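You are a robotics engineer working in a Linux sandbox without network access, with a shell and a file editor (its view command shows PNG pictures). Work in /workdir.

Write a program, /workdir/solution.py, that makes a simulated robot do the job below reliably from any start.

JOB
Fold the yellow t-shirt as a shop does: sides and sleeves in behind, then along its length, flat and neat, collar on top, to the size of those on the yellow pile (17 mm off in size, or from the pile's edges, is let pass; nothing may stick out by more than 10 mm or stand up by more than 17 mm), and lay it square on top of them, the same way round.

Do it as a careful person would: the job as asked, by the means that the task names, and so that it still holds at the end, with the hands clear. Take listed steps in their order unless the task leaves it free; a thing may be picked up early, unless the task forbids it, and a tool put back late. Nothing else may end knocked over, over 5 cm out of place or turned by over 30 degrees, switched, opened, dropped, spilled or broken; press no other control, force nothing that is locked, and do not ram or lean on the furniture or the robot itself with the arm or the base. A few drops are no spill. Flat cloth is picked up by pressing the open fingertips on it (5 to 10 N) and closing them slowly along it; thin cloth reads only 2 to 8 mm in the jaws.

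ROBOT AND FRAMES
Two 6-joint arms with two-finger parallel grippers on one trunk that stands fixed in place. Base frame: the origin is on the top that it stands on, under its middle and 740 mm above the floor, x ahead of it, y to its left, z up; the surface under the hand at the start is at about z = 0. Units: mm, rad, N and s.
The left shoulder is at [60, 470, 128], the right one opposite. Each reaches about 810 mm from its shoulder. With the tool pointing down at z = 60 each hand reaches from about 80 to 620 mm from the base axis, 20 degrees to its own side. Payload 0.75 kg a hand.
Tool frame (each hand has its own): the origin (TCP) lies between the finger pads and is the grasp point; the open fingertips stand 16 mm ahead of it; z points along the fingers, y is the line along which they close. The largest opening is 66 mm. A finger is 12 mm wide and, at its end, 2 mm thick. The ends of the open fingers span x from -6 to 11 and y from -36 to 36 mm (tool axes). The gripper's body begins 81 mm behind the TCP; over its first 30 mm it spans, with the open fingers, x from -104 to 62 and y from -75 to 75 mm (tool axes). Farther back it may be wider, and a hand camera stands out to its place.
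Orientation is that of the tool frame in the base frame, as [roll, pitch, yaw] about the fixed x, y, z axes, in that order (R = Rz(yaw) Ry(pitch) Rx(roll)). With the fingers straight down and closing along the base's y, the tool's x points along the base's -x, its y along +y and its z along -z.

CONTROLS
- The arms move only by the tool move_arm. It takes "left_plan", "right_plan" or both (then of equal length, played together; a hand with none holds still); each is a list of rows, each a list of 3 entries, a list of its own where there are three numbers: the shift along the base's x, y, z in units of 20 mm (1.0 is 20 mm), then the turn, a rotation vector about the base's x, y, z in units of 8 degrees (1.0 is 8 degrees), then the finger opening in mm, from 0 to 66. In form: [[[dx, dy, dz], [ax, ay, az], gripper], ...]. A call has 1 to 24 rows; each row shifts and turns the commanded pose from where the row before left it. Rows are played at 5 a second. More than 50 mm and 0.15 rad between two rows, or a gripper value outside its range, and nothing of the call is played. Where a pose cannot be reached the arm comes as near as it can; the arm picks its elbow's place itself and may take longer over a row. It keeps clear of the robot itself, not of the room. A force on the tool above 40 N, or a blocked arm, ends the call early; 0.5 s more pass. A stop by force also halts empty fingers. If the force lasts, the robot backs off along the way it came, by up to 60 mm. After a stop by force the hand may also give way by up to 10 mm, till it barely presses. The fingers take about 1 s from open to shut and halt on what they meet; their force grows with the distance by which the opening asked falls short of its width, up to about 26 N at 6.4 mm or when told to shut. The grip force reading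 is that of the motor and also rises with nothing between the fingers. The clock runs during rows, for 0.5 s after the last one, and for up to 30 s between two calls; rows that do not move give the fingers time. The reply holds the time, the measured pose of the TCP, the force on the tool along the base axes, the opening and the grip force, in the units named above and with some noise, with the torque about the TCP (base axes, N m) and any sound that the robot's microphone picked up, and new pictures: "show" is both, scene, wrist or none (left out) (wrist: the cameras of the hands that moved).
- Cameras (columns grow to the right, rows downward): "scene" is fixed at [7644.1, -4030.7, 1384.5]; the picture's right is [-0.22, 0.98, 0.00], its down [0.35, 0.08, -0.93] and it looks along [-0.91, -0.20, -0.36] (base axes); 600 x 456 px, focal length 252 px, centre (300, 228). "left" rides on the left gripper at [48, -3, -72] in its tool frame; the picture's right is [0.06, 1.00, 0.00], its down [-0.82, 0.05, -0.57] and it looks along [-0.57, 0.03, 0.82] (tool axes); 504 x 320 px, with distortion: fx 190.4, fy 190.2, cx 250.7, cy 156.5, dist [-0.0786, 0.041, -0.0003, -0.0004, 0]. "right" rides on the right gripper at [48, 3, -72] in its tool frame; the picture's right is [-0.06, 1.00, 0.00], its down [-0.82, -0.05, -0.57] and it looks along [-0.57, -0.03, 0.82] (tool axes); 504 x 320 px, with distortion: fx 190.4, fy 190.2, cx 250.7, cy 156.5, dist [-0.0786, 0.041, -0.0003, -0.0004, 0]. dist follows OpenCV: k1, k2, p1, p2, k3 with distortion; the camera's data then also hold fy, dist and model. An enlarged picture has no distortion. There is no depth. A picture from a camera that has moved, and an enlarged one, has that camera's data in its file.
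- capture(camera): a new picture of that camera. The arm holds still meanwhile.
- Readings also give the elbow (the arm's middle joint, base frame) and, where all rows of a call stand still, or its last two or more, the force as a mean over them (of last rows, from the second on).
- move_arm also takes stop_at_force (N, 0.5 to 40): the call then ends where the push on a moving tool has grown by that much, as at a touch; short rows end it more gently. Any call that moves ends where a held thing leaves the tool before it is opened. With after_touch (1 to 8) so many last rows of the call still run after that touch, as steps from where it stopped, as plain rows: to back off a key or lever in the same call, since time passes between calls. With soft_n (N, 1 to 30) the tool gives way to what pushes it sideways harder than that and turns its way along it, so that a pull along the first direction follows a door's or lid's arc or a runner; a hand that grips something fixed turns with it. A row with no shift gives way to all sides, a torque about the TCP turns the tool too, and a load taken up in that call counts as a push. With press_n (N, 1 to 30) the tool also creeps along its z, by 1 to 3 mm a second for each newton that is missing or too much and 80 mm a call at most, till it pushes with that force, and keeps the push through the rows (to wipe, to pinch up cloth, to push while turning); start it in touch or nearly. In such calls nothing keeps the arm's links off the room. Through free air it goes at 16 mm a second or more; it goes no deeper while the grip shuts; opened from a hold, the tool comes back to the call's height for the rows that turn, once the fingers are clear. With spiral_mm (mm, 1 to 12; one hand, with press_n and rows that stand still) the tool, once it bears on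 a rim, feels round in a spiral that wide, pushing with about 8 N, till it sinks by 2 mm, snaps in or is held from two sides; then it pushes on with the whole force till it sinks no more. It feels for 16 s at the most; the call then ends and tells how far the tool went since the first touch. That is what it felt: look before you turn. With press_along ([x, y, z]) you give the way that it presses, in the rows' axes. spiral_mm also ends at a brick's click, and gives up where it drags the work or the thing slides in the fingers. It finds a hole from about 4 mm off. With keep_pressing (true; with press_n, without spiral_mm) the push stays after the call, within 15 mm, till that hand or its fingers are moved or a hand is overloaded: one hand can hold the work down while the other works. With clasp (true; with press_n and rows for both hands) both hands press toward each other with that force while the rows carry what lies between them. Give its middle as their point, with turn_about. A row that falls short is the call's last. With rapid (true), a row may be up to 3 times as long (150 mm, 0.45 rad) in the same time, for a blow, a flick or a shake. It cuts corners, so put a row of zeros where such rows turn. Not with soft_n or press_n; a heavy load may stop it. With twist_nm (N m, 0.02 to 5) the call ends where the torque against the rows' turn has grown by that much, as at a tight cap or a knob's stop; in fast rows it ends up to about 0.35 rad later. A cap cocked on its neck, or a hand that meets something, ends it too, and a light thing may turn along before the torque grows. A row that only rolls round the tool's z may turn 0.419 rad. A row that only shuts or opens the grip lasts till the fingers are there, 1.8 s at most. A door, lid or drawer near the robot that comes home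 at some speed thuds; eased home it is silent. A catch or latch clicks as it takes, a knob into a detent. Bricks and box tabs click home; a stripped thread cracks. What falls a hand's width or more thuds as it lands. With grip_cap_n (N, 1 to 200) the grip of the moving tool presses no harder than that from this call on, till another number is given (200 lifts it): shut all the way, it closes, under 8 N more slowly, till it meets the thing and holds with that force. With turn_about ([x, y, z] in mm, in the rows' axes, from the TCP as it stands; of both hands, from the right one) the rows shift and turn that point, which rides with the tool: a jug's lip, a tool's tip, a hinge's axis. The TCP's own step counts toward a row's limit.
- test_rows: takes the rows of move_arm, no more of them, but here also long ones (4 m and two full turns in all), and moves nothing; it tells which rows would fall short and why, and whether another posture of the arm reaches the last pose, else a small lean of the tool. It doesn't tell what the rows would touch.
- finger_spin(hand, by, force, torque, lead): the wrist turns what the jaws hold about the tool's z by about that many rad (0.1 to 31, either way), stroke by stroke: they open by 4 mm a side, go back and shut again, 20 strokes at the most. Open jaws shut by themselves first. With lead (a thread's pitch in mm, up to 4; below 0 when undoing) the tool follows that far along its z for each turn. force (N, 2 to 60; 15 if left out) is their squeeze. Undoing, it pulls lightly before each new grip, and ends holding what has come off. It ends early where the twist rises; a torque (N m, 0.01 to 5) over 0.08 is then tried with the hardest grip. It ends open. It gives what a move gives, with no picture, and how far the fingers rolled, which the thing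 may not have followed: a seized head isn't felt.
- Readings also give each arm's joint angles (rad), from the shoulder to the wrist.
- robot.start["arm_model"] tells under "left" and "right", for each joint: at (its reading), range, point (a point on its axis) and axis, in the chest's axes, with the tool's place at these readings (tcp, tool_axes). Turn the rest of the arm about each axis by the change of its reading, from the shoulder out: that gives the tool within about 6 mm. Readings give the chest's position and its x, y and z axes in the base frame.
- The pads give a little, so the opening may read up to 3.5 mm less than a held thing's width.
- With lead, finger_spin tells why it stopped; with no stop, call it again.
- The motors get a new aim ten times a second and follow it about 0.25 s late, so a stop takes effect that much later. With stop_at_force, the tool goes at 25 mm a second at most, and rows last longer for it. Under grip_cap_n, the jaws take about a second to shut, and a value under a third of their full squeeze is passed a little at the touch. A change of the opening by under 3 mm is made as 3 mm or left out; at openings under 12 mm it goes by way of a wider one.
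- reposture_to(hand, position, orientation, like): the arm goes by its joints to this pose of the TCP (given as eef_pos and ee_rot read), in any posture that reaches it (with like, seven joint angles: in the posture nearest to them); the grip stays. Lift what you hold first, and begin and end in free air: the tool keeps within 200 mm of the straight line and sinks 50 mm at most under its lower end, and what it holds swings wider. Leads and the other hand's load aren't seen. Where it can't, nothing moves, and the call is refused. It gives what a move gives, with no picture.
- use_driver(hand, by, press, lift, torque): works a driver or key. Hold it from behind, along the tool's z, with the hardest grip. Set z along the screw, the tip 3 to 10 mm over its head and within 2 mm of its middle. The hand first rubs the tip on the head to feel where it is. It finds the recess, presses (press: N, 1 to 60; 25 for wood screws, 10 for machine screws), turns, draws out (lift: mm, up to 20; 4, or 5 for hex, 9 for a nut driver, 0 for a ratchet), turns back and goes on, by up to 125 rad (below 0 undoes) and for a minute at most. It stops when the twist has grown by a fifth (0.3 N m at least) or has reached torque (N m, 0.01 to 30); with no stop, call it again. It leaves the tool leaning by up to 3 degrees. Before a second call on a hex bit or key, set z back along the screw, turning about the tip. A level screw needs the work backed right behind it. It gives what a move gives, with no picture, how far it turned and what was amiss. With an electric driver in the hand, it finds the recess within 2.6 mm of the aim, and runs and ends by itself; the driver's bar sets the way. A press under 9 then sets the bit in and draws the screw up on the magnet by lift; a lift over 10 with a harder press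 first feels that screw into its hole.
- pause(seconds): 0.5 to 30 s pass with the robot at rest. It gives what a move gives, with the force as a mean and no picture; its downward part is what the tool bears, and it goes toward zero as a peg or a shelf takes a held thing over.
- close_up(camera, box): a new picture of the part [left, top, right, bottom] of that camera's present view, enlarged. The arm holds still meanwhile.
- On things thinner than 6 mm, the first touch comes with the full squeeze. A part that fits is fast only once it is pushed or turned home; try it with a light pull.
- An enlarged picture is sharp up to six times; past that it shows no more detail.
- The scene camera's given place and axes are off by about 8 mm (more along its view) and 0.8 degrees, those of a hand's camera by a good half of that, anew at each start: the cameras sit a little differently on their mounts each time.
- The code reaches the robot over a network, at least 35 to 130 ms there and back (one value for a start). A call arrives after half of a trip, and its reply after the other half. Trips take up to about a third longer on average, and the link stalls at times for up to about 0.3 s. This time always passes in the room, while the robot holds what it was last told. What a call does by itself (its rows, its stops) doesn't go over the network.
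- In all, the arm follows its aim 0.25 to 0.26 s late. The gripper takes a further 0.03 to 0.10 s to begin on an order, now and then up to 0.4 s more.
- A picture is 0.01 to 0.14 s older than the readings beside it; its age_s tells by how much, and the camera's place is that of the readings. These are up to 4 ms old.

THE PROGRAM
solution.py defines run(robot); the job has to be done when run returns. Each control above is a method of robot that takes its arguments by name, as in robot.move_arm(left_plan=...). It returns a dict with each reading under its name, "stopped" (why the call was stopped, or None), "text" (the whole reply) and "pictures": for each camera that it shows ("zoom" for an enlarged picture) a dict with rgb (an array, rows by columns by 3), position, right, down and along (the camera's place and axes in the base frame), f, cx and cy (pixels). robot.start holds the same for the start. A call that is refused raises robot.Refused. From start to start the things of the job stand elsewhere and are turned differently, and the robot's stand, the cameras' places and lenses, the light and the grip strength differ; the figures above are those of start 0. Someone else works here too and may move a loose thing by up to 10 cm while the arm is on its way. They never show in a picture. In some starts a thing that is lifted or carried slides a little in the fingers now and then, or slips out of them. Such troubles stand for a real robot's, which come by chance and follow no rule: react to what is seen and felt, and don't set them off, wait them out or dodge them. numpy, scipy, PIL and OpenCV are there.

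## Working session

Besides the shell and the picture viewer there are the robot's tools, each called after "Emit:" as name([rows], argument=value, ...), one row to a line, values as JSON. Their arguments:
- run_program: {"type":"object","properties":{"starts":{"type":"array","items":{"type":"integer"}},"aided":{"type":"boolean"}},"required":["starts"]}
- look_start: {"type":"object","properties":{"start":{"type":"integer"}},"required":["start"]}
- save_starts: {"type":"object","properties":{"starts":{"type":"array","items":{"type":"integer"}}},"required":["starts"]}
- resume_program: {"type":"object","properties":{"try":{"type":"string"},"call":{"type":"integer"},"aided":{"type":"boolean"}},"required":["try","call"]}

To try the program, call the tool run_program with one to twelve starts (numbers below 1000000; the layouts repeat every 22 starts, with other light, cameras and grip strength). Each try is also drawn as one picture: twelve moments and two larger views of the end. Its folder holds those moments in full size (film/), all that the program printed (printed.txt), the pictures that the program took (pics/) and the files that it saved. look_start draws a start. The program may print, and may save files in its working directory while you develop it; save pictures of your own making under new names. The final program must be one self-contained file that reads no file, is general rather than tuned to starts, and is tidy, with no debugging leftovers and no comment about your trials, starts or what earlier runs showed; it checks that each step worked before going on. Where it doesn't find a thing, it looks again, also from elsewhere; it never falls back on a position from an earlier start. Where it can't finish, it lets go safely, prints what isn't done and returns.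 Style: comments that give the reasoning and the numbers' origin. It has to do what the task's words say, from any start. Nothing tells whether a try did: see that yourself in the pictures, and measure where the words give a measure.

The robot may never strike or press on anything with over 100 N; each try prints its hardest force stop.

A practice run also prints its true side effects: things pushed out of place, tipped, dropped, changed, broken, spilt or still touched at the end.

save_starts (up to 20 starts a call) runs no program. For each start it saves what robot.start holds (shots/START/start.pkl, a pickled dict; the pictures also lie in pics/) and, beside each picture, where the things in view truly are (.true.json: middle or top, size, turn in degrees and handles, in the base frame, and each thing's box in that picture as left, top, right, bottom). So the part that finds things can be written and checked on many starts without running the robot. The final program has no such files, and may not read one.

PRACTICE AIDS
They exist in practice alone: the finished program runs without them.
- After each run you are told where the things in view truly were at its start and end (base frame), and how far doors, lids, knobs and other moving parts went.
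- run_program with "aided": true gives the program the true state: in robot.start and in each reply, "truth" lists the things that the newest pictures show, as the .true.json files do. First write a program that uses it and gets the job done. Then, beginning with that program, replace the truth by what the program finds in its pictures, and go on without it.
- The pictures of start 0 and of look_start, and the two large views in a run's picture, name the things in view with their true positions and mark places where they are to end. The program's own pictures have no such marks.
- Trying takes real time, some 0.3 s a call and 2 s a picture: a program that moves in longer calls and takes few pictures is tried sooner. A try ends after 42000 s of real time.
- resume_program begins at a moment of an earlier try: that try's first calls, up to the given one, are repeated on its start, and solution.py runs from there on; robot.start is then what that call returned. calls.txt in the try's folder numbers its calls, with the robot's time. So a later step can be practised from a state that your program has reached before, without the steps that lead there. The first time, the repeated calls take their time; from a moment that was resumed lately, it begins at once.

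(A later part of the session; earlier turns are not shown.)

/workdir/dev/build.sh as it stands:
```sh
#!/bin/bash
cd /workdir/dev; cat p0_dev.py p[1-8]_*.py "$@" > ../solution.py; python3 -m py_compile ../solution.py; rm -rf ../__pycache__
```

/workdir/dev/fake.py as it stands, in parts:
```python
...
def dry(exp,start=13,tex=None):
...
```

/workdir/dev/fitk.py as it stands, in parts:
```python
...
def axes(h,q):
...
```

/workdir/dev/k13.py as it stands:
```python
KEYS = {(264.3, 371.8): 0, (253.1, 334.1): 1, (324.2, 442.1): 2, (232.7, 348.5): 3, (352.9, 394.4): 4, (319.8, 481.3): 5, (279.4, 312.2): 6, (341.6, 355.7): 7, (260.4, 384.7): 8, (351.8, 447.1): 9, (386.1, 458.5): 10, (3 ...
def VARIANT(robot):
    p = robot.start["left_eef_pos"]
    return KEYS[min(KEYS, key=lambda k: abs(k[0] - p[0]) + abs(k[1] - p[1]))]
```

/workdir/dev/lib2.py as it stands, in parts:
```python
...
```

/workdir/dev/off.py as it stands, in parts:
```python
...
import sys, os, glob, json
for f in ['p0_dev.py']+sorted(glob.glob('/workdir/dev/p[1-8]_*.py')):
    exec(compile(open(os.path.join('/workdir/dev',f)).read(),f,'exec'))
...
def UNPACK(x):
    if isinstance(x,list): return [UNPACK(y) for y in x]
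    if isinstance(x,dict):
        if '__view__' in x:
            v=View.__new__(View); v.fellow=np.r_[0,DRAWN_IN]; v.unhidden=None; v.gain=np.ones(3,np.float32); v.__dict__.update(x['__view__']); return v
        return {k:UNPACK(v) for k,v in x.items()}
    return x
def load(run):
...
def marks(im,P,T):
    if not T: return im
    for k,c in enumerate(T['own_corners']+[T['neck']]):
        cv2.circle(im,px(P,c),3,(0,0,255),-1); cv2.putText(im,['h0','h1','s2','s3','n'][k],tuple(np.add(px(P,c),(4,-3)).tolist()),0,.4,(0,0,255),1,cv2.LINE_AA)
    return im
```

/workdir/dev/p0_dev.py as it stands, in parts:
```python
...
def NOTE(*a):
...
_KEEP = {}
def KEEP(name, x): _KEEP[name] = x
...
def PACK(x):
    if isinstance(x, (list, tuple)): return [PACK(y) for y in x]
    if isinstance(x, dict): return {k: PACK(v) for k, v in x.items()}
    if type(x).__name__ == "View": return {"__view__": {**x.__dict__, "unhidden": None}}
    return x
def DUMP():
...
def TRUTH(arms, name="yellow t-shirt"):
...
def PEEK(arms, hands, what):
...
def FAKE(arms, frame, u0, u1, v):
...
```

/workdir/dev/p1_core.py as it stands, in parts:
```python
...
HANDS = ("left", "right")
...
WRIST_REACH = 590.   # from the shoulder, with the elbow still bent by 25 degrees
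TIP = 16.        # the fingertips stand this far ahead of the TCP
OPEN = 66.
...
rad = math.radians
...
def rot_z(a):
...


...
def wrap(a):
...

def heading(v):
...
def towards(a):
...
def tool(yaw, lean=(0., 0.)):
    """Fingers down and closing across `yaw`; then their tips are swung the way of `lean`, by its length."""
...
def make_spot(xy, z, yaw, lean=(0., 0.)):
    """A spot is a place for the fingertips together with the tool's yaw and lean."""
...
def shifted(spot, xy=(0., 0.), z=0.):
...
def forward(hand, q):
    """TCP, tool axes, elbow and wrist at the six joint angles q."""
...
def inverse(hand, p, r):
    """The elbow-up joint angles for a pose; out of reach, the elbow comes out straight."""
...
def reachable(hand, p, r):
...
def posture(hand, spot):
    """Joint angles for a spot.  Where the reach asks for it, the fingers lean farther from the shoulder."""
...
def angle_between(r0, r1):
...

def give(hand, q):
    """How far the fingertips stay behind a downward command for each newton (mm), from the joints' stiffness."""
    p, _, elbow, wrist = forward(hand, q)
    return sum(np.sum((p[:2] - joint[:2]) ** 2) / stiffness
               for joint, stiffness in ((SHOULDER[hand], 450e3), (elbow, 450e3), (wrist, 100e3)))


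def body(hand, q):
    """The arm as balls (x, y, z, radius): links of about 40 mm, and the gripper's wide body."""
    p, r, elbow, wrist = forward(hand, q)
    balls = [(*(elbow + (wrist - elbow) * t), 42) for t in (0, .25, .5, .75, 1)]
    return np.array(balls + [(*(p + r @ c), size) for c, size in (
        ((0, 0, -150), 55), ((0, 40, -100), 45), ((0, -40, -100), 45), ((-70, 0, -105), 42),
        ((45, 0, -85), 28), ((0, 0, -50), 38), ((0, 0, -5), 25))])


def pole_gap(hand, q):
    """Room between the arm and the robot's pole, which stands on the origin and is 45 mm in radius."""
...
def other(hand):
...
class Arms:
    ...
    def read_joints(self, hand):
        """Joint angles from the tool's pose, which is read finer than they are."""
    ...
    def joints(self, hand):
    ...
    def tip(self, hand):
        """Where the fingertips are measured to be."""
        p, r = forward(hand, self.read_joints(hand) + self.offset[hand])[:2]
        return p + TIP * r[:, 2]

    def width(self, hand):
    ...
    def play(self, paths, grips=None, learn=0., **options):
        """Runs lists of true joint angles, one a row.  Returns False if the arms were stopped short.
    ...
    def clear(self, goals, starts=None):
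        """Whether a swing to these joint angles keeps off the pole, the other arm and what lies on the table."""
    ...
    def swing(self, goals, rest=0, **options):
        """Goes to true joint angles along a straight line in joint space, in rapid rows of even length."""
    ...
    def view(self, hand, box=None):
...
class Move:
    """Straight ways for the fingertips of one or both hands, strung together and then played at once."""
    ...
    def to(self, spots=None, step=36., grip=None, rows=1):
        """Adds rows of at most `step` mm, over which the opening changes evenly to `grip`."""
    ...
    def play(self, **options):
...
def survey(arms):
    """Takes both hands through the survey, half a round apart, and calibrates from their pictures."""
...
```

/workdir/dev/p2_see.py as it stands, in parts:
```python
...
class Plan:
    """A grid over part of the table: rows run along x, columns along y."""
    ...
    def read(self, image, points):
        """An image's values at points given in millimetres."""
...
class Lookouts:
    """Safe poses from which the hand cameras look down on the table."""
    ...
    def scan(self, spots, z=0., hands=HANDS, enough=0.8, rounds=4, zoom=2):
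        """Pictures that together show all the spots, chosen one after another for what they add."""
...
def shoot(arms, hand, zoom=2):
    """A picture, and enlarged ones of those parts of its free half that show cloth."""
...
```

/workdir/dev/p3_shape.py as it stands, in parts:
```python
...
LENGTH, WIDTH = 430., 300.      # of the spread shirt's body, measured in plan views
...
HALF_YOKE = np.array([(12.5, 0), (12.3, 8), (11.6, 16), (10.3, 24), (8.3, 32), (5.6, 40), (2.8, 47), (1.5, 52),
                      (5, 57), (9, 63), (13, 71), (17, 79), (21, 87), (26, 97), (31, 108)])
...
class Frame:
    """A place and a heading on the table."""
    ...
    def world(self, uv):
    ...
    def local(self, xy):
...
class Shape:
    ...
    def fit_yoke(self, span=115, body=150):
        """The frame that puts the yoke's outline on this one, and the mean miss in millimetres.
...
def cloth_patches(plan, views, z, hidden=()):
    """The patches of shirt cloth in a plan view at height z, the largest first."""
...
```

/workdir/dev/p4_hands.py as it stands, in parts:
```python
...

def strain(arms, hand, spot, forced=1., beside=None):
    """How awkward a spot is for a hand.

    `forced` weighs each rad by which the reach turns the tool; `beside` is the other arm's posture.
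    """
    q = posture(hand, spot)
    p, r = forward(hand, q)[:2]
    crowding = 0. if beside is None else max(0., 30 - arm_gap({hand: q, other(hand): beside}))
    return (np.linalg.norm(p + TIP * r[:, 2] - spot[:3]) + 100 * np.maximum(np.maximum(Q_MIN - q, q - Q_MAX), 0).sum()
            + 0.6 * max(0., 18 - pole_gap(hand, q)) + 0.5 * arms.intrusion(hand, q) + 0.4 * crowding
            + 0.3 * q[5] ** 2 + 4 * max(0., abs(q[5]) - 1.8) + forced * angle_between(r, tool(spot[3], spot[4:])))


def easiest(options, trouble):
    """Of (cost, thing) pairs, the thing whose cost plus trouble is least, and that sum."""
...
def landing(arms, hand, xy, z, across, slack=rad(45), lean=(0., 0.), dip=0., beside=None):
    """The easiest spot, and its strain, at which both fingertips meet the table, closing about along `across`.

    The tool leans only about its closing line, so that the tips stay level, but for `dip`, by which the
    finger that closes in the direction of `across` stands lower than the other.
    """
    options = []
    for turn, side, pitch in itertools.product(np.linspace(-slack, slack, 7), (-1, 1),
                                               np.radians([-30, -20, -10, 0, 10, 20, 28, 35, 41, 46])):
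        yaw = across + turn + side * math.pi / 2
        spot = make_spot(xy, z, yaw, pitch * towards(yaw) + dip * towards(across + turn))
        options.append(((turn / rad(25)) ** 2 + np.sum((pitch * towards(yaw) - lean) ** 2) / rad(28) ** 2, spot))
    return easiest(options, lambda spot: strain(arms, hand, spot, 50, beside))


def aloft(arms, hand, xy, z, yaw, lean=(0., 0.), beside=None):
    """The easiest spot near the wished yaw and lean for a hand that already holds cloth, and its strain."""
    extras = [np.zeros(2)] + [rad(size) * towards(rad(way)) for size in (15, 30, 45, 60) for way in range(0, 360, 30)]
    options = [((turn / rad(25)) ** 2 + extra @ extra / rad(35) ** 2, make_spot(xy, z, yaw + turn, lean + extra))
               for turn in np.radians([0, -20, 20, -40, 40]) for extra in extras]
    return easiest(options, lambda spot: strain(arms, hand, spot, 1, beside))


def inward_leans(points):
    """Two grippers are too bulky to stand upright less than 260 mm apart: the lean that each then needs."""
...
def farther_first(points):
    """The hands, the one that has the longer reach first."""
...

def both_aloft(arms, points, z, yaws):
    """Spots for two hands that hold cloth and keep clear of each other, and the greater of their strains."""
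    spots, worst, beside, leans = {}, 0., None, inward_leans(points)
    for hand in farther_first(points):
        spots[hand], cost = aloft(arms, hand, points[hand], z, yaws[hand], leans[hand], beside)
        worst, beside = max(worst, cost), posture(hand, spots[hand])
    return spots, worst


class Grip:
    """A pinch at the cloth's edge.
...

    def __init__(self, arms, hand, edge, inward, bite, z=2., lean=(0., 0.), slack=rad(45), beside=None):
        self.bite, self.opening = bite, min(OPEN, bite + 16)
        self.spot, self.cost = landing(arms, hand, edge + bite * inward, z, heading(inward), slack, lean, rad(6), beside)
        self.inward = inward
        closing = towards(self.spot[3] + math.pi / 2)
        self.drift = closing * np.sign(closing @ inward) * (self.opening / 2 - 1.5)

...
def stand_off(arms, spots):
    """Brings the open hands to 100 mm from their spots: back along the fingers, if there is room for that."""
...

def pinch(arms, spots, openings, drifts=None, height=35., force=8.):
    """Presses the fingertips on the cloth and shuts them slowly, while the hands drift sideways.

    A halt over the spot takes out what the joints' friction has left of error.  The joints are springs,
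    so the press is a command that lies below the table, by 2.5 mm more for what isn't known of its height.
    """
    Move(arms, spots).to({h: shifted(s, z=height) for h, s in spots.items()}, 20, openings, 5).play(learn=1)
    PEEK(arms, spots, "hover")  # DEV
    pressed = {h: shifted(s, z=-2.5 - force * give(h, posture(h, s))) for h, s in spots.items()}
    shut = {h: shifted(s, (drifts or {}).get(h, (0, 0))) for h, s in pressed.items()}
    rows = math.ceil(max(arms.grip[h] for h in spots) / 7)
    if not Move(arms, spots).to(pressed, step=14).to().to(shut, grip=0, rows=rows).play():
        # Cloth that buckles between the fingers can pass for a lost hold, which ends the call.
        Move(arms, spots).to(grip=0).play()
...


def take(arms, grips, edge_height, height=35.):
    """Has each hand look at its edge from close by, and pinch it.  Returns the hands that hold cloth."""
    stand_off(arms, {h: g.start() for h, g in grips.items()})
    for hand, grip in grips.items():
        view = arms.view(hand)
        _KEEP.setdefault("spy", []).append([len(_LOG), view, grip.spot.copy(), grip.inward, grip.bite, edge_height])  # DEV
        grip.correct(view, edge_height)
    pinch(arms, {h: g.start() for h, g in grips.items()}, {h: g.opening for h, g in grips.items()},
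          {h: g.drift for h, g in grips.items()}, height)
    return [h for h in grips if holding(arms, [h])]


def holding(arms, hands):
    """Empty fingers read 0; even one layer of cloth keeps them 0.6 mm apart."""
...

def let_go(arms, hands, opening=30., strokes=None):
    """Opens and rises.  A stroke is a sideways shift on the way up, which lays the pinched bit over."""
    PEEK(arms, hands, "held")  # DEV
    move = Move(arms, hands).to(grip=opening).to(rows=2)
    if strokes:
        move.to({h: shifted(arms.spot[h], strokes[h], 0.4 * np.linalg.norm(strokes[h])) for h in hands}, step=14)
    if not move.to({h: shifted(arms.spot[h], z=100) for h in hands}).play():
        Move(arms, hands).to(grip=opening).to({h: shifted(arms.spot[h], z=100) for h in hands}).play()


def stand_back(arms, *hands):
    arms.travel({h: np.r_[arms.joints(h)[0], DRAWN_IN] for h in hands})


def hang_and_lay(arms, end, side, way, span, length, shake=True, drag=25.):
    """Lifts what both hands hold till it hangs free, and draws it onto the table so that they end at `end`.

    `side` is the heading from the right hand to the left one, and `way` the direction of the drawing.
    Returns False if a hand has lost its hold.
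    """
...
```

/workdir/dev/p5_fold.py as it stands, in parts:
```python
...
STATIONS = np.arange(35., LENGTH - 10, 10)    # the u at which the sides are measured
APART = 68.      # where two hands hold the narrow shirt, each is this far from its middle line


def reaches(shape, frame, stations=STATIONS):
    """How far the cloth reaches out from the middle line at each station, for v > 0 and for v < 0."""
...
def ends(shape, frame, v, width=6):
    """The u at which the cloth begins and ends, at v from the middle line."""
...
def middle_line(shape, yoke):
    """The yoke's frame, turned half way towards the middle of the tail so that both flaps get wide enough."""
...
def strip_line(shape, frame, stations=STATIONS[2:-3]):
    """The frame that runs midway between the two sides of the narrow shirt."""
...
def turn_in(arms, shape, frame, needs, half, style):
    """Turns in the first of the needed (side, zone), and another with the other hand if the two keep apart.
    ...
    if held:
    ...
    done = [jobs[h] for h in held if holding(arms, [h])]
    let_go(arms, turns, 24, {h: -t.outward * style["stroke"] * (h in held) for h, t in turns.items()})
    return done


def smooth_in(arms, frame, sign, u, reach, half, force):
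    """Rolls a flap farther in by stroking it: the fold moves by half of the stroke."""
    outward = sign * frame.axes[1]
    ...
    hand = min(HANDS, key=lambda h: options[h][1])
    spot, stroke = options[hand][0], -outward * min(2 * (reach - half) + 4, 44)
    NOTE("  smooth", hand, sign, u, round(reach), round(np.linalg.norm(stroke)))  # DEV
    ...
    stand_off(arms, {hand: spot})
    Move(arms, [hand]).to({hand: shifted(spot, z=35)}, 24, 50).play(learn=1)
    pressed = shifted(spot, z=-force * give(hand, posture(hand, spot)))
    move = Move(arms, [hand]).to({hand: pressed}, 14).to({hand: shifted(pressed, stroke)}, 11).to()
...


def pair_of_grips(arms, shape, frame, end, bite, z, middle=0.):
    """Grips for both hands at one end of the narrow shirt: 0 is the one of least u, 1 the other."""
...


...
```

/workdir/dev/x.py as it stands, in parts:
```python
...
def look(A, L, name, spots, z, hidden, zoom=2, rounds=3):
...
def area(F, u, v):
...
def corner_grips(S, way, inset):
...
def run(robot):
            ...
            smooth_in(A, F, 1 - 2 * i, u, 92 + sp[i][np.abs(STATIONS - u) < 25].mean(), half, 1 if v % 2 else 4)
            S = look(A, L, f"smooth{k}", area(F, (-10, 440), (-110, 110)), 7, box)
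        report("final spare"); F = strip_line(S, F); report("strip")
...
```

```bash
cd /workdir/dev; cat t18.py; sed -n 303,335p p1_core.py; ls ../shots; cat piles.json; cat t6.py
```

```text
from off import *
import time
def relief(P,views,zs,win=5.):
    groups={}
    for v in views: groups.setdefault((v.hand,tuple(v.joints.round(3))),[]).append(v)
    sc=[]
    for z in zs:
        ims=[]
        for g in groups.values():
            lay=[P.lay(v,z) for v in g]
            w=np.array([l[1] for l in lay]).astype(float)**6; 
            gs=np.array([np.log(l[0][...,:2].mean(2).clip(5)) for l in lay])
            hp=np.array([cv2.GaussianBlur(x,(0,0),1.0/P.cell)-cv2.GaussianBlur(x,(0,0),4/P.cell) for x in gs])
            a=((hp*w).sum(0)/(w.sum(0)+1e-30)).astype(np.float32); ok=(np.max([l[1] for l in lay],0)>.1).astype(np.float32)
            a=a/np.sqrt(cv2.GaussianBlur(a*a,(0,0),win/P.cell)+1e-6)
            ims.append((a*ok,ok))
        num=0;den=0
        for (a,oa),(b,ob) in itertools.combinations(ims,2):
            num=num+a*b; den=den+oa*ob
        sc.append(cv2.GaussianBlur(num,(0,0),win/P.cell)/(cv2.GaussianBlur(den,(0,0),win/P.cell)+.2))
    sc=np.array(sc); return np.array(zs)[sc.argmax(0)],sc.max(0),len(groups)
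if __name__=='__main__':
    R=sys.argv[1]; S=[int(x) for x in sys.argv[2].split(',')]; key=sys.argv[3]
    ims=[];lab=[]
    for s in S:
        L,K=load(f'{R}_start{s}'); T=K[key+'_T']; t=time.time()
        P=Plan(T['centre'],np.array([150,140]),1.25)
        H,q,n=relief(P,K[key],np.arange(-4,70,2.))
        m=P.mosaic(K[key],18)[0]
        g=m[...,:2].mean(2); m=m*(1+1.2*(g-cv2.GaussianBlur(g,(0,0),12))/np.maximum(g,30))[...,None]
        c=cv2.applyColorMap(np.clip(H*4,0,255).astype(np.uint8),cv2.COLORMAP_TURBO)[...,::-1]*np.clip(q/.5,0,1)[...,None]
        ims+=[marks(grid(m*.95,P,100),P,T),grid(c,P,100)]; lab+=[f'{s} {T["top_z"]}',f'n={n} {time.time()-t:.0f}s']
    save('/tmp/a.png',tile(ims,6,lab))
        curves = {h: np.linspace(self.joints(h), q, 24) for h, q in goals.items()}
        spans = []
        for hand, curve in curves.items():
            poses = [forward(hand, q)[:2] for q in curve]
            spans.append([max(np.linalg.norm(b[0] - a[0]) / 100, angle_between(a[1], b[1]) / 0.33)
                          for a, b in zip(poses, poses[1:])])
        done = np.r_[0, np.cumsum(np.max(spans, axis=0) + 1e-9)]
        marks = np.r_[np.linspace(0, done[-1], math.ceil(done[-1]) + 1)[1:], [done[-1]] * rest]
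        return self.play({h: np.stack([np.interp(marks, done, joint) for joint in c.T], 1)
                          for h, c in curves.items()}, **options)

    def travel(self, goals, **options):
        """A swing, if need be by way of other postures; drawn in, an arm can turn freely about its waist."""
        here = {h: self.joints(h) for h in HANDS}
        drawn = {h: np.r_[here[h][0], DRAWN_IN] for h in HANDS}
        turned = {h: np.r_[goals.get(h, here[h])[0], DRAWN_IN] for h in HANDS}
        dice = np.random.default_rng(0)

        def detour(start):
            return {h: np.clip((start[h] + goals.get(h, drawn[h]) + drawn[h]) / 3 + dice.normal(0, 0.3, 6), Q_MIN, Q_MAX)
                    for h in HANDS}

        routes = itertools.chain(
            [[goals]], [[{h: goals[h]}, goals] for h in goals], [[{h: drawn[h]}, goals] for h in HANDS],
            [[drawn, goals], [drawn, turned, goals]], ([detour(here), goals] for _ in range(150)))
        for route in routes:
            stands = list(itertools.accumulate(route, lambda a, b: {**a, **b}, initial=here))
            if all(self.clear(leg, stand) for leg, stand in zip(route, stands)):
                for leg in route[:-1]:
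                    self.swing(leg)
                return self.swing(goals, **options)
        NOTE("NO CLEAR ROUTE", here, goals)  # DEV
        raise Trouble("the arms have no clear way")
0
1
10
101
11
12
123
13
14
145
15
16
167
17
18
189
19
2
20
21
211
22
233
255
27
3
34
35
37
38
39
4
5
57
6
61
7
79
8
9
{"0": [167.0, -211.0, 31.0, 137.0, 153.0], "1": [197.0, -209.0, -19.0, 175.0, 46.0], "2": [255.0, -171.0, 8.0, 111.0, 208.0], "3": [175.0, -168.0, -8.0, 75.0, 173.0], "4": [222.0, -191.0, 23.0, 45.0, 149.0], "5": [197.0, -212.0, -34.0, 175.0, 26.0], "6": [203.0, -176.0, -13.0, 170.0, 146.0], "7": [226.0, -151.0, -9.0, 133.0, 127.0], "8": [239.0, -199.0, -36.0, 176.0, 233.0], "9": [125.0, -231.0, -7.0, 161.0, 97.0], "10": [201.0, -210.0, -6.0, 124.0, 121.0], "11": [165.0, -272.0, -12.0, 139.0, 141.0], "12": [84.0, -222.0, 8.0, 128.0, 125.0], "13": [229.0, -265.0, -28.0, 195.0, 89.0], "14": [127.0, -186.0, 18.0, 168.0, 168.0], "15": [40.0, -208.0, 24.0, 9.0, 161.0], "16": [253.0, -103.0, -13.0, 72.0, 226.0], "17": [38.0, 229.0, -170.0, 20.0, -179.0], "18": [251.0, -228.0, 29.0, 174.0, 44.0], "19": [123.0, -232.0, 3.0, 195.0, 70.0], "20": [252.0, -115.0, -33.0, 118.0, 148.0], "21": [-15.0, -245.0, 14.0, 90.0, 178.0]}from off import *
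ims=[];lab=[]
S=[int(x) for x in sys.argv[1].split(',')]
for s in S:
    L,K=load(f'012_start{s}' if s<11 else f'013_start{s}')
    P=Plan((250 if s!=17 else -150,0),np.array([600,560]),3.)
    V=K['scan']+K['survey']
    for v in V: v.gain=balance(v)
    m=P.mosaic(V,0)[0]
    ims.append(grid(m,P,200)); lab.append(f'{s}')
save('/tmp/a.png',tile(ims,4,lab))
```

```bash
cd /workdir/dev; python3 - <<'E'
import re
def sub(f,a,b,n=1):
    s=open(f).read(); assert a in s,(f,a); open(f,'w').write(s.replace(a,b) if n==0 else s.replace(a,b,n))
sub('p0_dev.py','''return {"__view__": {**x.__dict__, "unhidden": None}}''','''return {"__view__": {**x.__dict__, "unhidden": None, "rgb": cv2.imencode(".jpg", x.rgb[..., ::-1], [1, 97, cv2.IMWRITE_JPEG_SAMPLING_FACTOR, cv2.IMWRITE_JPEG_SAMPLING_FACTOR_444])[1]}}''')
sub('off.py',"v.__dict__.update(x['__view__']); return v","v.__dict__.update(x['__view__'])\n            if v.rgb.ndim<3: v.rgb=np.ascontiguousarray(cv2.imdecode(v.rgb,1)[...,::-1])\n            return v")
s=open('p1_core.py').read()
a=s.index('def give('); b=s.index('def body(')
s=s[:a]+'''def fingertips(hand, q):
    p, r = forward(hand, q)[:2]
    return p + TIP * r[:, 2]


def give(hand, q):
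    """How the fingertips yield to an upward push of one newton (mm), from the joints' measured stiffness."""
    levers = np.array([fingertips(hand, q + step) - fingertips(hand, q) for step in np.eye(6) / 1000]) * 1000
    return levers[:, 2] / STIFFNESS @ levers


'''+s[b:]
s=s.replace('''TIP = 16. ''','''STIFFNESS = np.array([450e3] * 3 + [100e3] * 3)     # N mm for each rad
TIP = 16. ''')
s=s.replace('''        p, r = forward(hand, self.read_joints(hand) + self.offset[hand])[:2]
        return p + TIP * r[:, 2]
''','''        return fingertips(hand, self.read_joints(hand) + self.offset[hand])
''')
open('p1_core.py','w').write(s)
sub('p4_hands.py','''            + 0.3 * q[5] ** 2 + 4 * max(0., abs(q[5]) - 1.8) + forced * angle_between(r, tool(spot[3], spot[4:])))''',
'''            + wound * (q[5] ** 2 + (q[3] + q[5]) ** 2) + 10 * wound * max(0., abs(q[5]) - 1.8)
            + forced * angle_between(r, tool(spot[3], spot[4:])))''')
sub('p4_hands.py','def strain(arms, hand, spot, forced=1., beside=None):','def strain(arms, hand, spot, forced=1., beside=None, wound=0.):')
sub('p4_hands.py','''`forced` weighs each rad by which the reach turns the tool; `beside` is the other arm's posture.''','''`forced` weighs each rad by which the reach turns the tool, and `wound` a wrist that is turned far
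    round; `beside` is the other arm's posture.''')
sub('p4_hands.py','strain(arms, hand, spot, 50, beside))','strain(arms, hand, spot, 50, beside, 0.2))')
sub('p4_hands.py','''for size in (15, 30, 45, 60) for way in range(0, 360, 30)]
    options = [((turn / rad(25)) ** 2 + extra @ extra / rad(35) ** 2, make_spot(xy, z, yaw + turn, lean + extra))
               for turn in np.radians([0, -20, 20, -40, 40]) for extra in extras]
    return easiest(options, lambda spot: strain(arms, hand, spot, 1, beside))''','''for size in (8, 18, 30, 45, 60) for way in range(0, 360, 30)]
    options = [((turn / rad(15)) ** 2 + extra @ extra / rad(30) ** 2, make_spot(xy, z, yaw + turn, lean + extra))
               for turn in np.radians([0, -15, 15, -35, 35]) for extra in extras]
    return easiest(options, lambda spot: strain(arms, hand, spot, 0, beside))''')
sub('p4_hands.py','''def both_aloft(arms, points, z, yaws):''','''def both_aloft(arms, points, z, yaws, leans=None):''')
sub('p4_hands.py','''{}, 0., None, inward_leans(points)
    for hand in farther_first(points):
        spots[hand], cost = aloft''','''{}, 0., None, leans or inward_leans(points)
    for hand in farther_first(points):
        spots[hand], cost = aloft''')
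sub('p4_hands.py','''slack=rad(45), beside=None):
        self.bite''','''slack=rad(45), beside=None, dip=rad(6)):
        self.bite''')
sub('p4_hands.py','slack, lean, rad(6), beside)','slack, lean, dip, beside)')
sub('p4_hands.py','''    pressed = {h: shifted(s, z=-2.5 - force * give(h, posture(h, s))) for h, s in spots.items()}
''','''    pressed = {h: pressing(h, s, force) for h, s in spots.items()}
''')
sub('p4_hands.py','Move(arms, spots).to(pressed, step=14).to().to(shut','Move(arms, spots).to(spots, step=14).to(pressed).to().to(shut')
sub('p4_hands.py','''def pinch(arms''','''def pressing(hand, spot, force):
    """The command that presses the fingertips straight down on a spot.

    The joints are springs, so it lies below the spot, by 2.5 mm more for what isn't known of the height.
    """
    yielding = give(hand, posture(hand, spot))
    way = -yielding * (force + 2.5 / yielding[2])
    return shifted(spot, way, way[2])


def pinch(arms''')
sub('p4_hands.py','''has left of error.  The joints are springs,
    so the press is a command that lies below the table, by 2.5 mm more for what isn't known of its height.
''','''has left of error.
''')
sub('p4_hands.py','''    return [h for h in grips if holding(arms, [h])]''','''    for hand, grip in grips.items():
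        NOTE("  slid", hand, arms.tip(hand)[:2] - grip.spot[:2])  # DEV
        grip.spot[:2] = arms.tip(hand)[:2]
    return [h for h in grips if holding(arms, [h])]''')
s=open('p4_hands.py').read()
a=s.index('def let_go('); b=s.index('def stand_back(')
s=s[:a]+'''def let_go(arms, hands, opening=30., strokes=None):
    """Opens and rises.

    A stroke is a sideways shift, which lays the pinched bit over: first the finger on that side moves
    away while the other one stays, then the other one follows it, rising.
    """
    PEEK(arms, hands, "held")  # DEV
    opened, stroked = {}, {}
    for hand in hands:
        stroke = (strokes or {}).get(hand, np.zeros(2))
        closing = forward(hand, arms.joints(hand))[1][:, 1] * opening / 2
        opened[hand] = shifted(arms.spot[hand], closing * np.sign(closing[:2] @ stroke), abs(closing[2]))
        stroked[hand] = shifted(opened[hand], stroke, 0.4 * np.linalg.norm(stroke))
    move = Move(arms, hands).to(opened, grip=opening, rows=3).to().to(stroked, step=14)
    if not move.to({h: shifted(s, z=100) for h, s in stroked.items()}).play():
        Move(arms, hands).to(grip=opening).to({h: shifted(arms.spot[h], z=100) for h in hands}).play()


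'''+s[b:]
open('p4_hands.py','w').write(s)
sub('p5_fold.py','the fold moves by half of the stroke','the fold moves by two thirds of the stroke')
sub('p5_fold.py','min(2 * (reach - half) + 4, 44)','min(1.4 * (reach - half), 44)')
sub('p5_fold.py','shifted(spot, z=-force * give(hand, posture(hand, spot)))','pressing(hand, shifted(spot, z=2.5), force)')
sub('p5_fold.py','''shifted(spot, z=35)}, 24, 50)''','''shifted(spot, z=35)}, 24)''')
s=open('p5_fold.py').read()
a=s.index('def pair_of_grips(')
s=s[:a]+'''def sides_of(frame):
    """The sign of v on each hand's side of the shirt."""
    left = 1 if frame.axes[1][1] > 0 else -1
    return {"left": left, "right": -left}


def end_grips(arms, shape, frame, end, bite, z):
    """Grips for both hands at one end of the narrow shirt: 0 is the one of least u, 1 the other."""
    inward = 1 - 2 * end
    room = reaches(shape, frame, np.array([ends(shape, frame, 0)[end] + inward * 32]))[:, 0]
    places = {h: sign * np.clip(room[int(sign < 0)] - 14, 60, 76) for h, sign in sides_of(frame).items()}
    edges = {h: frame.world((ends(shape, frame, v)[end], v)) for h, v in places.items()}
    grips, beside, leans = {}, None, inward_leans(edges)
    for hand in farther_first(edges):
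        grips[hand] = Grip(arms, hand, edges[hand], frame.axes[0] * inward, bite, z, leans[hand], beside=beside)
        beside = posture(hand, grips[hand].spot)
    return grips


def side_grips(arms, shape, frame, u, bite, z):
    """Grips for both hands across the two sides, level with each other."""
    room = reaches(shape, frame, np.array([u]))[:, 0]
    signs = sides_of(frame)
    edges = {h: frame.world((u, sign * room[int(sign < 0)])) for h, sign in signs.items()}
    return {h: Grip(arms, h, edges[h], -sign * frame.axes[1], bite, z, slack=rad(20), dip=rad(15))
            for h, sign in signs.items()}


def fold_up(arms, shape, frame, line, end, style):
    """Folds the narrow shirt about u = line, by one of its ends."""
    grips = end_grips(arms, shape, frame, end, style["bite"], 3)
    NOTE("half", {h: (frame.local(g.spot), g.spot[3:], g.cost) for h, g in grips.items()})  # DEV
    if len(take(arms, grips, 8)) < 2:
        let_go(arms, HANDS, style["bite"] + 10, {h: -8 * g.inward for h, g in grips.items()})
        return False
    held = {h: frame.local(g.spot) for h, g in grips.items()}
    height = style["arc"] * LENGTH / 2

    def way(share, z):
        points = {h: frame.world((u + share * 2 * (line - u), v)) for h, (u, v) in held.items()}
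        return both_aloft(arms, points, z, {h: g.spot[3] for h, g in grips.items()},
                          {h: lean - share * style["trail"] * grips[h].inward for h, lean in inward_leans(points).items()})[0]

    move = Move(arms, HANDS)
    for share, z in ((0.02, 35), (0.28, 0.85 * height), (0.55, height), (0.9, 55)):
        move.to(way(share, z), step=40)
    move.play(learn=1)
    Move(arms, HANDS).to(way(1, 24), step=30).play()
    let_go(arms, HANDS, style["bite"] + 10, {h: g.inward * style["stroke"] for h, g in grips.items()})
    return True
'''
s=s.replace('APART = 68.      # where two hands hold the narrow shirt, each is this far from its middle line\n','')
s=s.replace('let_go(arms, turns, 24,','let_go(arms, turns, 28,')
open('p5_fold.py','w').write(s)
E
cat > fk.py <<'E'
from fake import *
P=Plan((340,170),np.array([340,340]),2.); m=np.full(P.shape+(3,),200,np.uint8); F=Frame((145,130),rad(-11))
h=np.vstack([HALF_YOKE,[(48,150),(95,222),(170,185),(165,150),(430,150)]]); pts=F.world(np.vstack([h,h[::-1]*[1,-1]]))
cv2.fillPoly(m,[((pts-P.origin)/P.cell)[:,::-1].round().astype(np.int32)],(230,190,70))
dry(sys.argv[1],int(sys.argv[2]),(P,m))
E
cat >> lib2.py <<'E'
def stereo(A, L, name, centre, z, hand="right"):
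    stand_back(A, other(hand))
    spots = area(Frame(centre, 0), (-110, 110), (-110, 110))
    views = L.scan(spots, z, hands=[hand], rounds=1, enough=1)
    p, r = forward(hand, A.joints(hand))[:2]
    for s in (70, -70):
        q = inverse(hand, p + s * r[:, 1], r)
        if reachable(hand, p + s * r[:, 1], r) and pole_gap(hand, q) > 25 and A.clear({hand: q}):
            A.swing({hand: q}, rest=1); views += shoot(A, hand)
    KEEP(name, views); KEEP(name + "_T", TRUTH(A))
E
cat > e11.py <<'E'
def run(robot):
    A = Arms(robot); v = VARIANT(robot)
    try:
        NOTE(v, survey(A)); L = Lookouts(A); KEEP("survey", [])
        pile = Frame((229, -265), rad(-28))
        box = [np.array([[*pile.world((a * 125, b * 105)), z] for a in (-1, 1) for b in (-1, 1) for z in (0, 66)])]
        A.skyline = lambda p: np.where((np.abs(pile.local(p)) < (125, 105)).all(1), 70, np.where(p[:, 0] > 700, 280, 6))
        spots = {"left": make_spot((108, 108), 4, rad(-70), rad(12) * towards(rad(-75))), "right": make_spot((290, 58), 4, rad(70), rad(12) * towards(rad(66)))}
        stand_off(A, spots); pinch(A, spots, 30, height=56, force=6)
        NOTE("lay1", hang_and_lay(A, np.array([165, 150.]), rad(80), -towards(rad(-10)), 318, 340, drag=30))
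        let_go(A, HANDS, 40)
        S = look(A, L, "one", area(Frame((320, 130), 0), (-190, 190), (-200, 200)), 5, box)
        way = towards(rad(-13)); F = Frame((158, 133), rad(-12))
        for k in range(2):
            g = corner_grips(S, way, 17)
            spots = {h: landing(A, h, g[h], 2, heading(way))[0] for h in HANDS}
            stand_off(A, spots); pinch(A, spots, 28, force=7)
            NOTE("lay2", g, hang_and_lay(A, np.array([552, 53.]), rad(77), way, np.linalg.norm(g["left"] - g["right"]) + 5, 400, shake=False, drag=20))
            let_go(A, HANDS, 36, dict.fromkeys(HANDS, way * 8))
            S = look(A, L, f"two{k}", np.vstack([area(F, (-10, 440), (-160, 160)), area(F, (40, 180), (-225, 225))[::3]]), 5, box)
            yoke, miss = S.fit_yoke(); NOTE("yoke", yoke.origin, math.degrees(yoke.angle), miss)
            if miss < 2.2: break
        else: return
        F = middle_line(S, yoke); st = dict(bite=19, bend=4, to=rad(12), stroke=14); half = 88
        hem, sleeve = (365, 450, .4), (25, 190, -.2)
        needs = [(-1, hem), (1, hem), (-1, sleeve), (1, sleeve)]
        def report(name):
            sp = reaches(S, F) - 90; NOTE(name, F.origin, round(math.degrees(F.angle), 1), sp[0, ::3].round().astype(int), sp[1, ::3].round().astype(int)); return sp
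        for k in range(5):
            report("spare")
            done = turn_in(A, S, F, needs, half, st)
            needs = [n for n in needs if n not in done]
            S = look(A, L, f"side{k}", np.vstack([area(F, (-10, 440), (-125, 125))] + [area(F, (40, 180), (-225, 225))[::3]] * bool(needs)), 7, box)
            if not needs:
                FAKE(A, F, 0, 430, 99)
                sp = reaches(S, F) - 90
                for sign, side in zip((1, -1), sp):
                    for zone in (sleeve, hem):
                        if side[(STATIONS > zone[0]) & (STATIONS < zone[1])].max() > 34: needs.append((sign, zone))
                if not needs: break
        for k in range(3):
            sp = report("before")
            i, j = np.unravel_index(sp.argmax(), sp.shape)
            if sp.max() < 7: break
            u = np.clip(STATIONS[sp[i] > sp.max() - 3].mean(), 55, 395)
            smooth_in(A, F, 1 - 2 * i, u, 90 + sp[i][np.abs(STATIONS - u) < 25].mean(), half, 0)
            S = look(A, L, f"smooth{k}", area(F, (-10, 440), (-110, 110)), 7, box)
        report("final"); F = strip_line(S, F); report("strip")
        kind = "BBBBBBBBAADD"[v]; by_hem = kind == "A"
        for k in range(2):
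            ok = fold_up(A, S, F, 226 if by_hem else 228, int(by_hem), dict(bite=21, arc=.6, stroke=14, trail=rad(20)) if by_hem else dict(bite=26, arc=(.55, .85)[v % 2], stroke=20, trail=rad(20)))
            FAKE(A, F, 0 if by_hem else 230, 220 if by_hem else 450, 93)
            S = look(A, L, "half", area(F, (-10, 440) if not ok else (-10, 235) if by_hem else (215, 465), (-110, 110)), 14 if ok else 7, box)
            if ok: break
        stereo(A, L, "packet", S.centre, 20, "left")
        F = strip_line(S, F, np.arange(45., 200, 10) + (0 if by_hem else 205))
        uv = F.local(S.points); lo, hi = np.percentile(uv, [.1, 99.9], axis=0); NOTE("packet", lo, hi, hi - lo)
        bite = (20, 28)[v // 2 % 2] if kind == "B" else (44, 50)[v % 2]
        G = side_grips(A, S, F, hi[0] - 60, bite, 6) if kind == "B" else end_grips(A, S, F, int(not by_hem), bite, 5)
        NOTE("carry", {h: (F.local(g.spot), g.spot[3:], g.cost) for h, g in G.items()})
        take(A, G, 12 if kind == "B" else 6, 50)
        held = {h: F.local(g.spot) for h, g in G.items()}
        mid = np.array([(lo[0] + hi[0]) / 2, 0]); flip = -1 if by_hem else 1
        goal = {h: pile.world((p - mid) * (flip, 1)) for h, p in held.items()}
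        hang = abs(np.mean([p[0] for p in held.values()]) - (hi[0] if by_hem else lo[0])) + 8
        draw = pile.axes[0]; turn = wrap(pile.angle - F.angle); back = -flip * F.axes[0]
        pitch = rad(30) * (v // 4 % 2) if kind == "B" else 0
        m = Move(A, HANDS)
        def go(points, z, share, step=42, up=1.):
            leans = {h: rot_z(share * turn)[:2, :2] @ g.spot[4:] + up * pitch * draw for h, g in G.items()} if kind == "B" else None
            spots, c = both_aloft(A, points, z, {h: g.spot[3] + share * turn for h, g in G.items()}, leans); m.to(spots, step)
            NOTE("   way", round(z), round(c, 1), {h: (s, forward(h, posture(h, s))[1][:, 2]) for h, s in spots.items()})
        for a, z in ((5, 45), (.3 * hang, .78 * hang), (.85 * hang, 62 + hang + 25)):
            go({h: g.spot[:2] + back * a for h, g in G.items()}, z, 0, up=min(z / 150, 1))
        go({h: p - draw * (hang + 0) for h, p in goal.items()}, 62 + hang + 25, 1, 36)
        if not m.play(learn=.7): return
        KEEP("hang", [A.view("right"), A.view("left")]); t = TRUTH(A); NOTE("hang", t["own_corners"], t["neck"], t["centre"], [A.width(h) for h in HANDS])
        m = Move(A, HANDS)
        for a, z in ((hang - 8, hang - 10), (.6 * hang, .66 * hang), (20, 50)):
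            go({h: p - draw * a for h, p in goal.items()}, 62 + z, 1, 30)
        m.play(learn=1)
        KEEP("low", [A.view("right"), A.view("left")])
        m = Move(A, HANDS)
        if kind == "B":
            go({h: p + draw * 4 for h, p in goal.items()}, 62 + 36, 1, 30); go(goal, 62 + 11, 1, 14, up=.3)
        else: go(goal, 62 + (20 if by_hem else 10), 1, 20)
        m.play()
        signs = sides_of(pile)
        let_go(A, HANDS, min(bite + 12, 66), {h: (pile.axes[1] * signs[h] if kind == "B" else draw) * bite * .6 for h in HANDS})
        stand_back(A, *HANDS)
        def final(name):
            stereo(A, L, name, pile.origin, 80)
            try:
                S = cloth_patches(Plan(pile.origin, np.array([200, 200]), 1.5), _KEEP[name], 75)[0]; uv = pile.local(S.points); NOTE("on pile", np.percentile(uv, [.2, 99.8], axis=0).T.ravel())
            except IndexError: pass
            t = TRUTH(A); NOTE(name, "top", t["top_z"], "local", pile.local(np.array(t["corners"])).round().tolist(), "own", pile.local(np.array(t["own_corners"])).round().tolist(), "neck", pile.local(np.array(t["neck"])), "centre", pile.local(np.array(t["centre"])))
        final("pile")
        h = "right"
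        for k, (u, w) in enumerate(((-96, -45), (-96, 45), (60, 42), (60, -42))):
            spot = landing(A, h, pile.world((u, w)), 72, pile.angle + math.pi / 2)[0]
            if k == 0: stand_off(A, {h: spot}); m = Move(A, [h])
            m.to({h: shifted(spot, z=45)}).to({h: spot}, 16).to({h: pressing(h, spot, 3)}).to().to({h: shifted(spot, z=45)}, 25)
        m.to({h: shifted(spot, z=120)}).play()
        final("patted")
    finally:
        DUMP()
E
cat k13.py lib2.py e11.py > x.py; for s in 13 189; do python3 fk.py x.py $s;  grep -v '^#' /tmp/dry/log.txt | sed -n '/^strip/,$p' | cut -c1-250 | grep -v "^half open\|slid\|edge"; done
```

```text
FAKE pole right [133.    46.24   9.47] call 306
FAKE pole right [133.    46.24   9.47] call 306
sim time 282.59999999999974
strip [144.47 129.68] -11.3 [10  9 10  9 10 10 11 11 11 11 10  9  9] [10 10 10 11 10 10 11 10 10 10 10  9  9]
half {'right': (array([ 30.6, -76. ]), array([1.37, 0.14, 0.15]), np.float64(0.23201023370627138)), 'left': (array([29.77, 76.  ]), array([ 1.37,  0.  , -0.53]), np.float64(1.5346564093272823))}
TIGHT arms 47 pole 3 intrusion 0 joints 0.22
TIGHT arms 47 pole -0 intrusion 0 joints 0.09
pinched {'right': ([157.3, 49.1, 13.5], 4), 'left': ([181.6, 205.4, -3.3], 4)}
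TIGHT arms 130 pole 353 intrusion 215 joints 0.18
packet [229.65 -93.66] [447.45  93.83] [217.8 187.5]
carry {'left': (array([387.45,  73.8 ]), array([-0.2 , -0.05, -0.26]), np.float64(0.07243458679710406)), 'right': (array([387.45, -73.63]), array([-0.08,  0.2 ,  0.25]), np.float64(0.4996203886736574))}
pinched {'left': ([539.5, 131.3, 0.8], 4), 'right': ([504.2, -25.4, -6.6], 4)}
   way 45 0.0 {'right': (array([499.29, -24.45,  45.  ,  -0.08,   0.2 ,   0.25]), array([ 0.19,  0.24, -0.95])), 'left': (array([534.59, 132.33,  45.  ,  -0.2 ,  -0.05,  -0.26]), array([-0.05, -0.25, -0.97]))}
   way 127 0.0 {'right': (array([456.14, -15.65, 127.49,  -0.08,   0.2 ,   0.25]), array([ 0.19,  0.24, -0.95])), 'left': (array([491.44, 141.13, 127.49,  -0.2 ,  -0.05,  -0.26]), array([-0.05, -0.25, -0.97]))}
   way 250 0.0 {'right': (array([368.06,   2.32, 250.45,  -0.08,   0.2 ,   0.25]), array([ 0.21,  0.27, -0.94])), 'left': (array([403.36, 159.09, 250.45,  -0.2 ,  -0.05,  -0.26]), array([-0.05, -0.25, -0.97]))}
   way 250 0.0 {'left': (array([ 164.29, -141.17,  250.45,   -0.49,   -0.12,   -0.23]), array([-0.05, -0.6 , -0.8 ])), 'right': (array([  85.98, -281.5 ,  250.45,   -0.37,    0.26,    0.18]), array([ 0.25,  0.18, -0.95]))}
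hang [[177.0, 113.0, 1.0], [174.0, 88.0, 1.0], [235.0, 52.0, 1.0], [114.0, 73.0, 7.0]] [251.0, 112.0, 10.0] [195.0, 89.0, 24.0] [4, 4]
   way 215 0.0 {'left': (array([ 171.35, -144.93,  215.45,   -0.49,   -0.12,   -0.23]), array([-0.06, -0.54, -0.84])), 'right': (array([  93.04, -285.26,  215.45,   -0.37,    0.26,    0.18]), array([ 0.25,  0.18, -0.95]))}
   way 170 0.0 {'left': (array([ 222.01, -171.87,  169.88,   -0.49,   -0.12,   -0.23]), array([-0.01, -0.62, -0.79])), 'right': (array([ 143.71, -312.2 ,  169.88,   -0.37,    0.26,    0.18]), array([ 0.25,  0.18, -0.95]))}
   way 112 0.0 {'left': (array([ 290.95, -208.52,  112.  ,   -0.49,   -0.12,   -0.23]), array([ 0.08, -0.75, -0.66])), 'right': (array([ 212.64, -348.85,  112.  ,   -0.37,    0.26,    0.18]), array([ 0.25,  0.18, -0.95]))}
   way 98 0.0 {'left': (array([ 312.14, -219.79,   98.  ,   -0.49,   -0.12,   -0.23]), array([ 0.11, -0.79, -0.6 ])), 'right': (array([ 233.83, -360.12,   98.  ,   -0.37,    0.26,    0.18]), array([ 0.25,  0.18, -0.95]))}
   way 73 0.0 {'left': (array([ 308.61, -217.91,   73.  ,   -0.49,   -0.12,   -0.23]), array([ 0.09, -0.76, -0.64])), 'right': (array([ 230.3 , -358.24,   73.  ,   -0.37,    0.26,    0.18]), array([ 0.25,  0.18, -0.95]))}
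pile top 68.0 local [[-285.0, 380.0], [-325.0, 285.0], [-130.0, 212.0], [-82.0, 325.0]] own [[-223.0, 309.0], [-214.0, 286.0], [-144.0, 283.0], [-260.0, 244.0]] neck [-157.57  343.2 ] centre [-196.21  296.6 ]
patted top 68.0 local [[-285.0, 380.0], [-325.0, 285.0], [-130.0, 212.0], [-82.0, 325.0]] own [[-223.0, 309.0], [-214.0, 286.0], [-144.0, 283.0], [-260.0, 244.0]] neck [-157.57  343.2 ] centre [-196.21  296.6 ]
FAKE pole right [136.96  53.48 141.54] call 309
FAKE pole right [136.86  51.94 174.83] call 309
FAKE pole right [142.53  46.05  57.49] call 339
FAKE pole right [142.49  45.95  45.03] call 339
FAKE pole right [142.46  45.85  32.58] call 339
FAKE pole right [142.42  45.75  20.12] call 339
FAKE pole right [141.65  39.85  10.35] call 339
FAKE pole right [141.65  39.85  10.35] call 339
sim time 289.7999999999997
strip [144.31 128.87] -11.1 [10 10 10 10 10 10 10 10 10 11  9  9  9] [10 10 10 10 10 11 10 10 10 10 10 10 10]
half {'right': (array([405.06, -76.  ]), array([ 1.38, -0.01,  0.5 ]), np.float64(0.21796939458007977)), 'left': (array([403.97,  76.  ]), array([ 4.52, -0.22, -0.58]), np.float64(0.7432420133921043))}
pinched {'right': ([532.7, -25.1, 17.1], 4), 'left': ([562.3, 127.6, 15.2], 4)}
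TIGHT arms 35 pole 1 intrusion 0 joints 0.09
packet [ -0.21 -92.89] [216.02  92.74] [216.23 185.62]
carry {'right': (array([ 46.16, -76.  ]), array([1.37, 0.17, 0.32]), np.float64(0.019002610976138798)), 'left': (array([44.08, 76.  ]), array([-1.77,  0.01, -0.5 ]), np.float64(0.7092668409522569))}
TIGHT arms 38 pole -0 intrusion 0 joints 0.31
TIGHT arms 38 pole -2 intrusion 0 joints 0.11
pinched {'right': ([175.7, 43.2, 14.3], 4), 'left': ([199.3, 201.5, -1.7], 4)}
   way 45 0.0 {'right': (array([180.6 ,  42.24,  45.  ,   1.37,   0.06,   0.37]), array([ 0.05,  0.37, -0.93])), 'left': (array([204.17, 200.5 ,  45.  ,  -1.77,  -0.06,  -0.37]), array([-0.05, -0.37, -0.93]))}
   way 141 0.0 {'right': (array([228.77,  32.6 , 140.72,   1.37,   0.06,   0.37]), array([ 0.05,  0.37, -0.93])), 'left': (array([252.34, 190.86, 140.72,  -1.77,  -0.06,  -0.37]), array([-0.05, -0.37, -0.93]))}
   way 267 0.0 {'right': (array([326.06,  13.13, 267.41,   1.37,   0.06,   0.37]), array([ 0.05,  0.37, -0.93])), 'left': (array([349.64, 171.39, 267.41,  -1.77,  -0.06,  -0.37]), array([-0.05, -0.37, -0.93]))}
   way 267 0.0 {'left': (array([ 168.46, -139.97,  267.41,   -2.06,   -0.19,   -0.32]), array([-0.12, -0.63, -0.76])), 'right': (array([  86.43, -277.35,  267.41,    1.08,    0.19,    0.32]), array([ 0.19,  0.32, -0.93]))}
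hang [[177.0, 113.0, 1.0], [174.0, 88.0, 1.0], [235.0, 52.0, 1.0], [114.0, 73.0, 7.0]] [251.0, 112.0, 10.0] [195.0, 89.0, 24.0] [4, 4]
   way 232 0.0 {'left': (array([ 175.53, -143.73,  232.41,   -2.06,   -0.19,   -0.32]), array([-0.13, -0.58, -0.8 ])), 'right': (array([  93.49, -281.1 ,  232.41,    1.08,    0.19,    0.32]), array([ 0.19,  0.32, -0.93]))}
   way 181 0.0 {'left': (array([ 232.18, -173.85,  181.07,   -2.06,   -0.19,   -0.32]), array([-0.08, -0.66, -0.75])), 'right': (array([ 150.15, -311.23,  181.07,    1.08,    0.19,    0.32]), array([ 0.19,  0.32, -0.93]))}
   way 112 0.0 {'left': (array([ 310.1 , -215.28,  112.  ,   -2.06,   -0.19,   -0.32]), array([ 0.02, -0.8 , -0.6 ])), 'right': (array([ 228.06, -352.66,  112.  ,    1.08,    0.19,    0.32]), array([ 0.19,  0.32, -0.93]))}
   way 82 0.0 {'left': (array([ 327.76, -224.67,   82.  ,   -2.06,   -0.19,   -0.32]), array([ 0.05, -0.83, -0.56])), 'right': (array([ 245.72, -362.05,   82.  ,    1.08,    0.19,    0.32]), array([ 0.19,  0.32, -0.93]))}
pile top 68.0 local [[-285.0, 380.0], [-325.0, 285.0], [-130.0, 212.0], [-82.0, 325.0]] own [[-223.0, 309.0], [-214.0, 286.0], [-144.0, 283.0], [-260.0, 244.0]] neck [-157.57  343.2 ] centre [-196.21  296.6 ]
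patted top 68.0 local [[-285.0, 380.0], [-325.0, 285.0], [-130.0, 212.0], [-82.0, 325.0]] own [[-223.0, 309.0], [-214.0, 286.0], [-144.0, 283.0], [-260.0, 244.0]] neck [-157.57  343.2 ] centre [-196.21  296.6 ]
```

```bash
cd /workdir/dev; sed -i 's/trail=rad(20)/trail=rad(12)/g' e11.py; cat k13.py lib2.py e11.py > x.py; ./build.sh x.py
```

```text
(no output)
```

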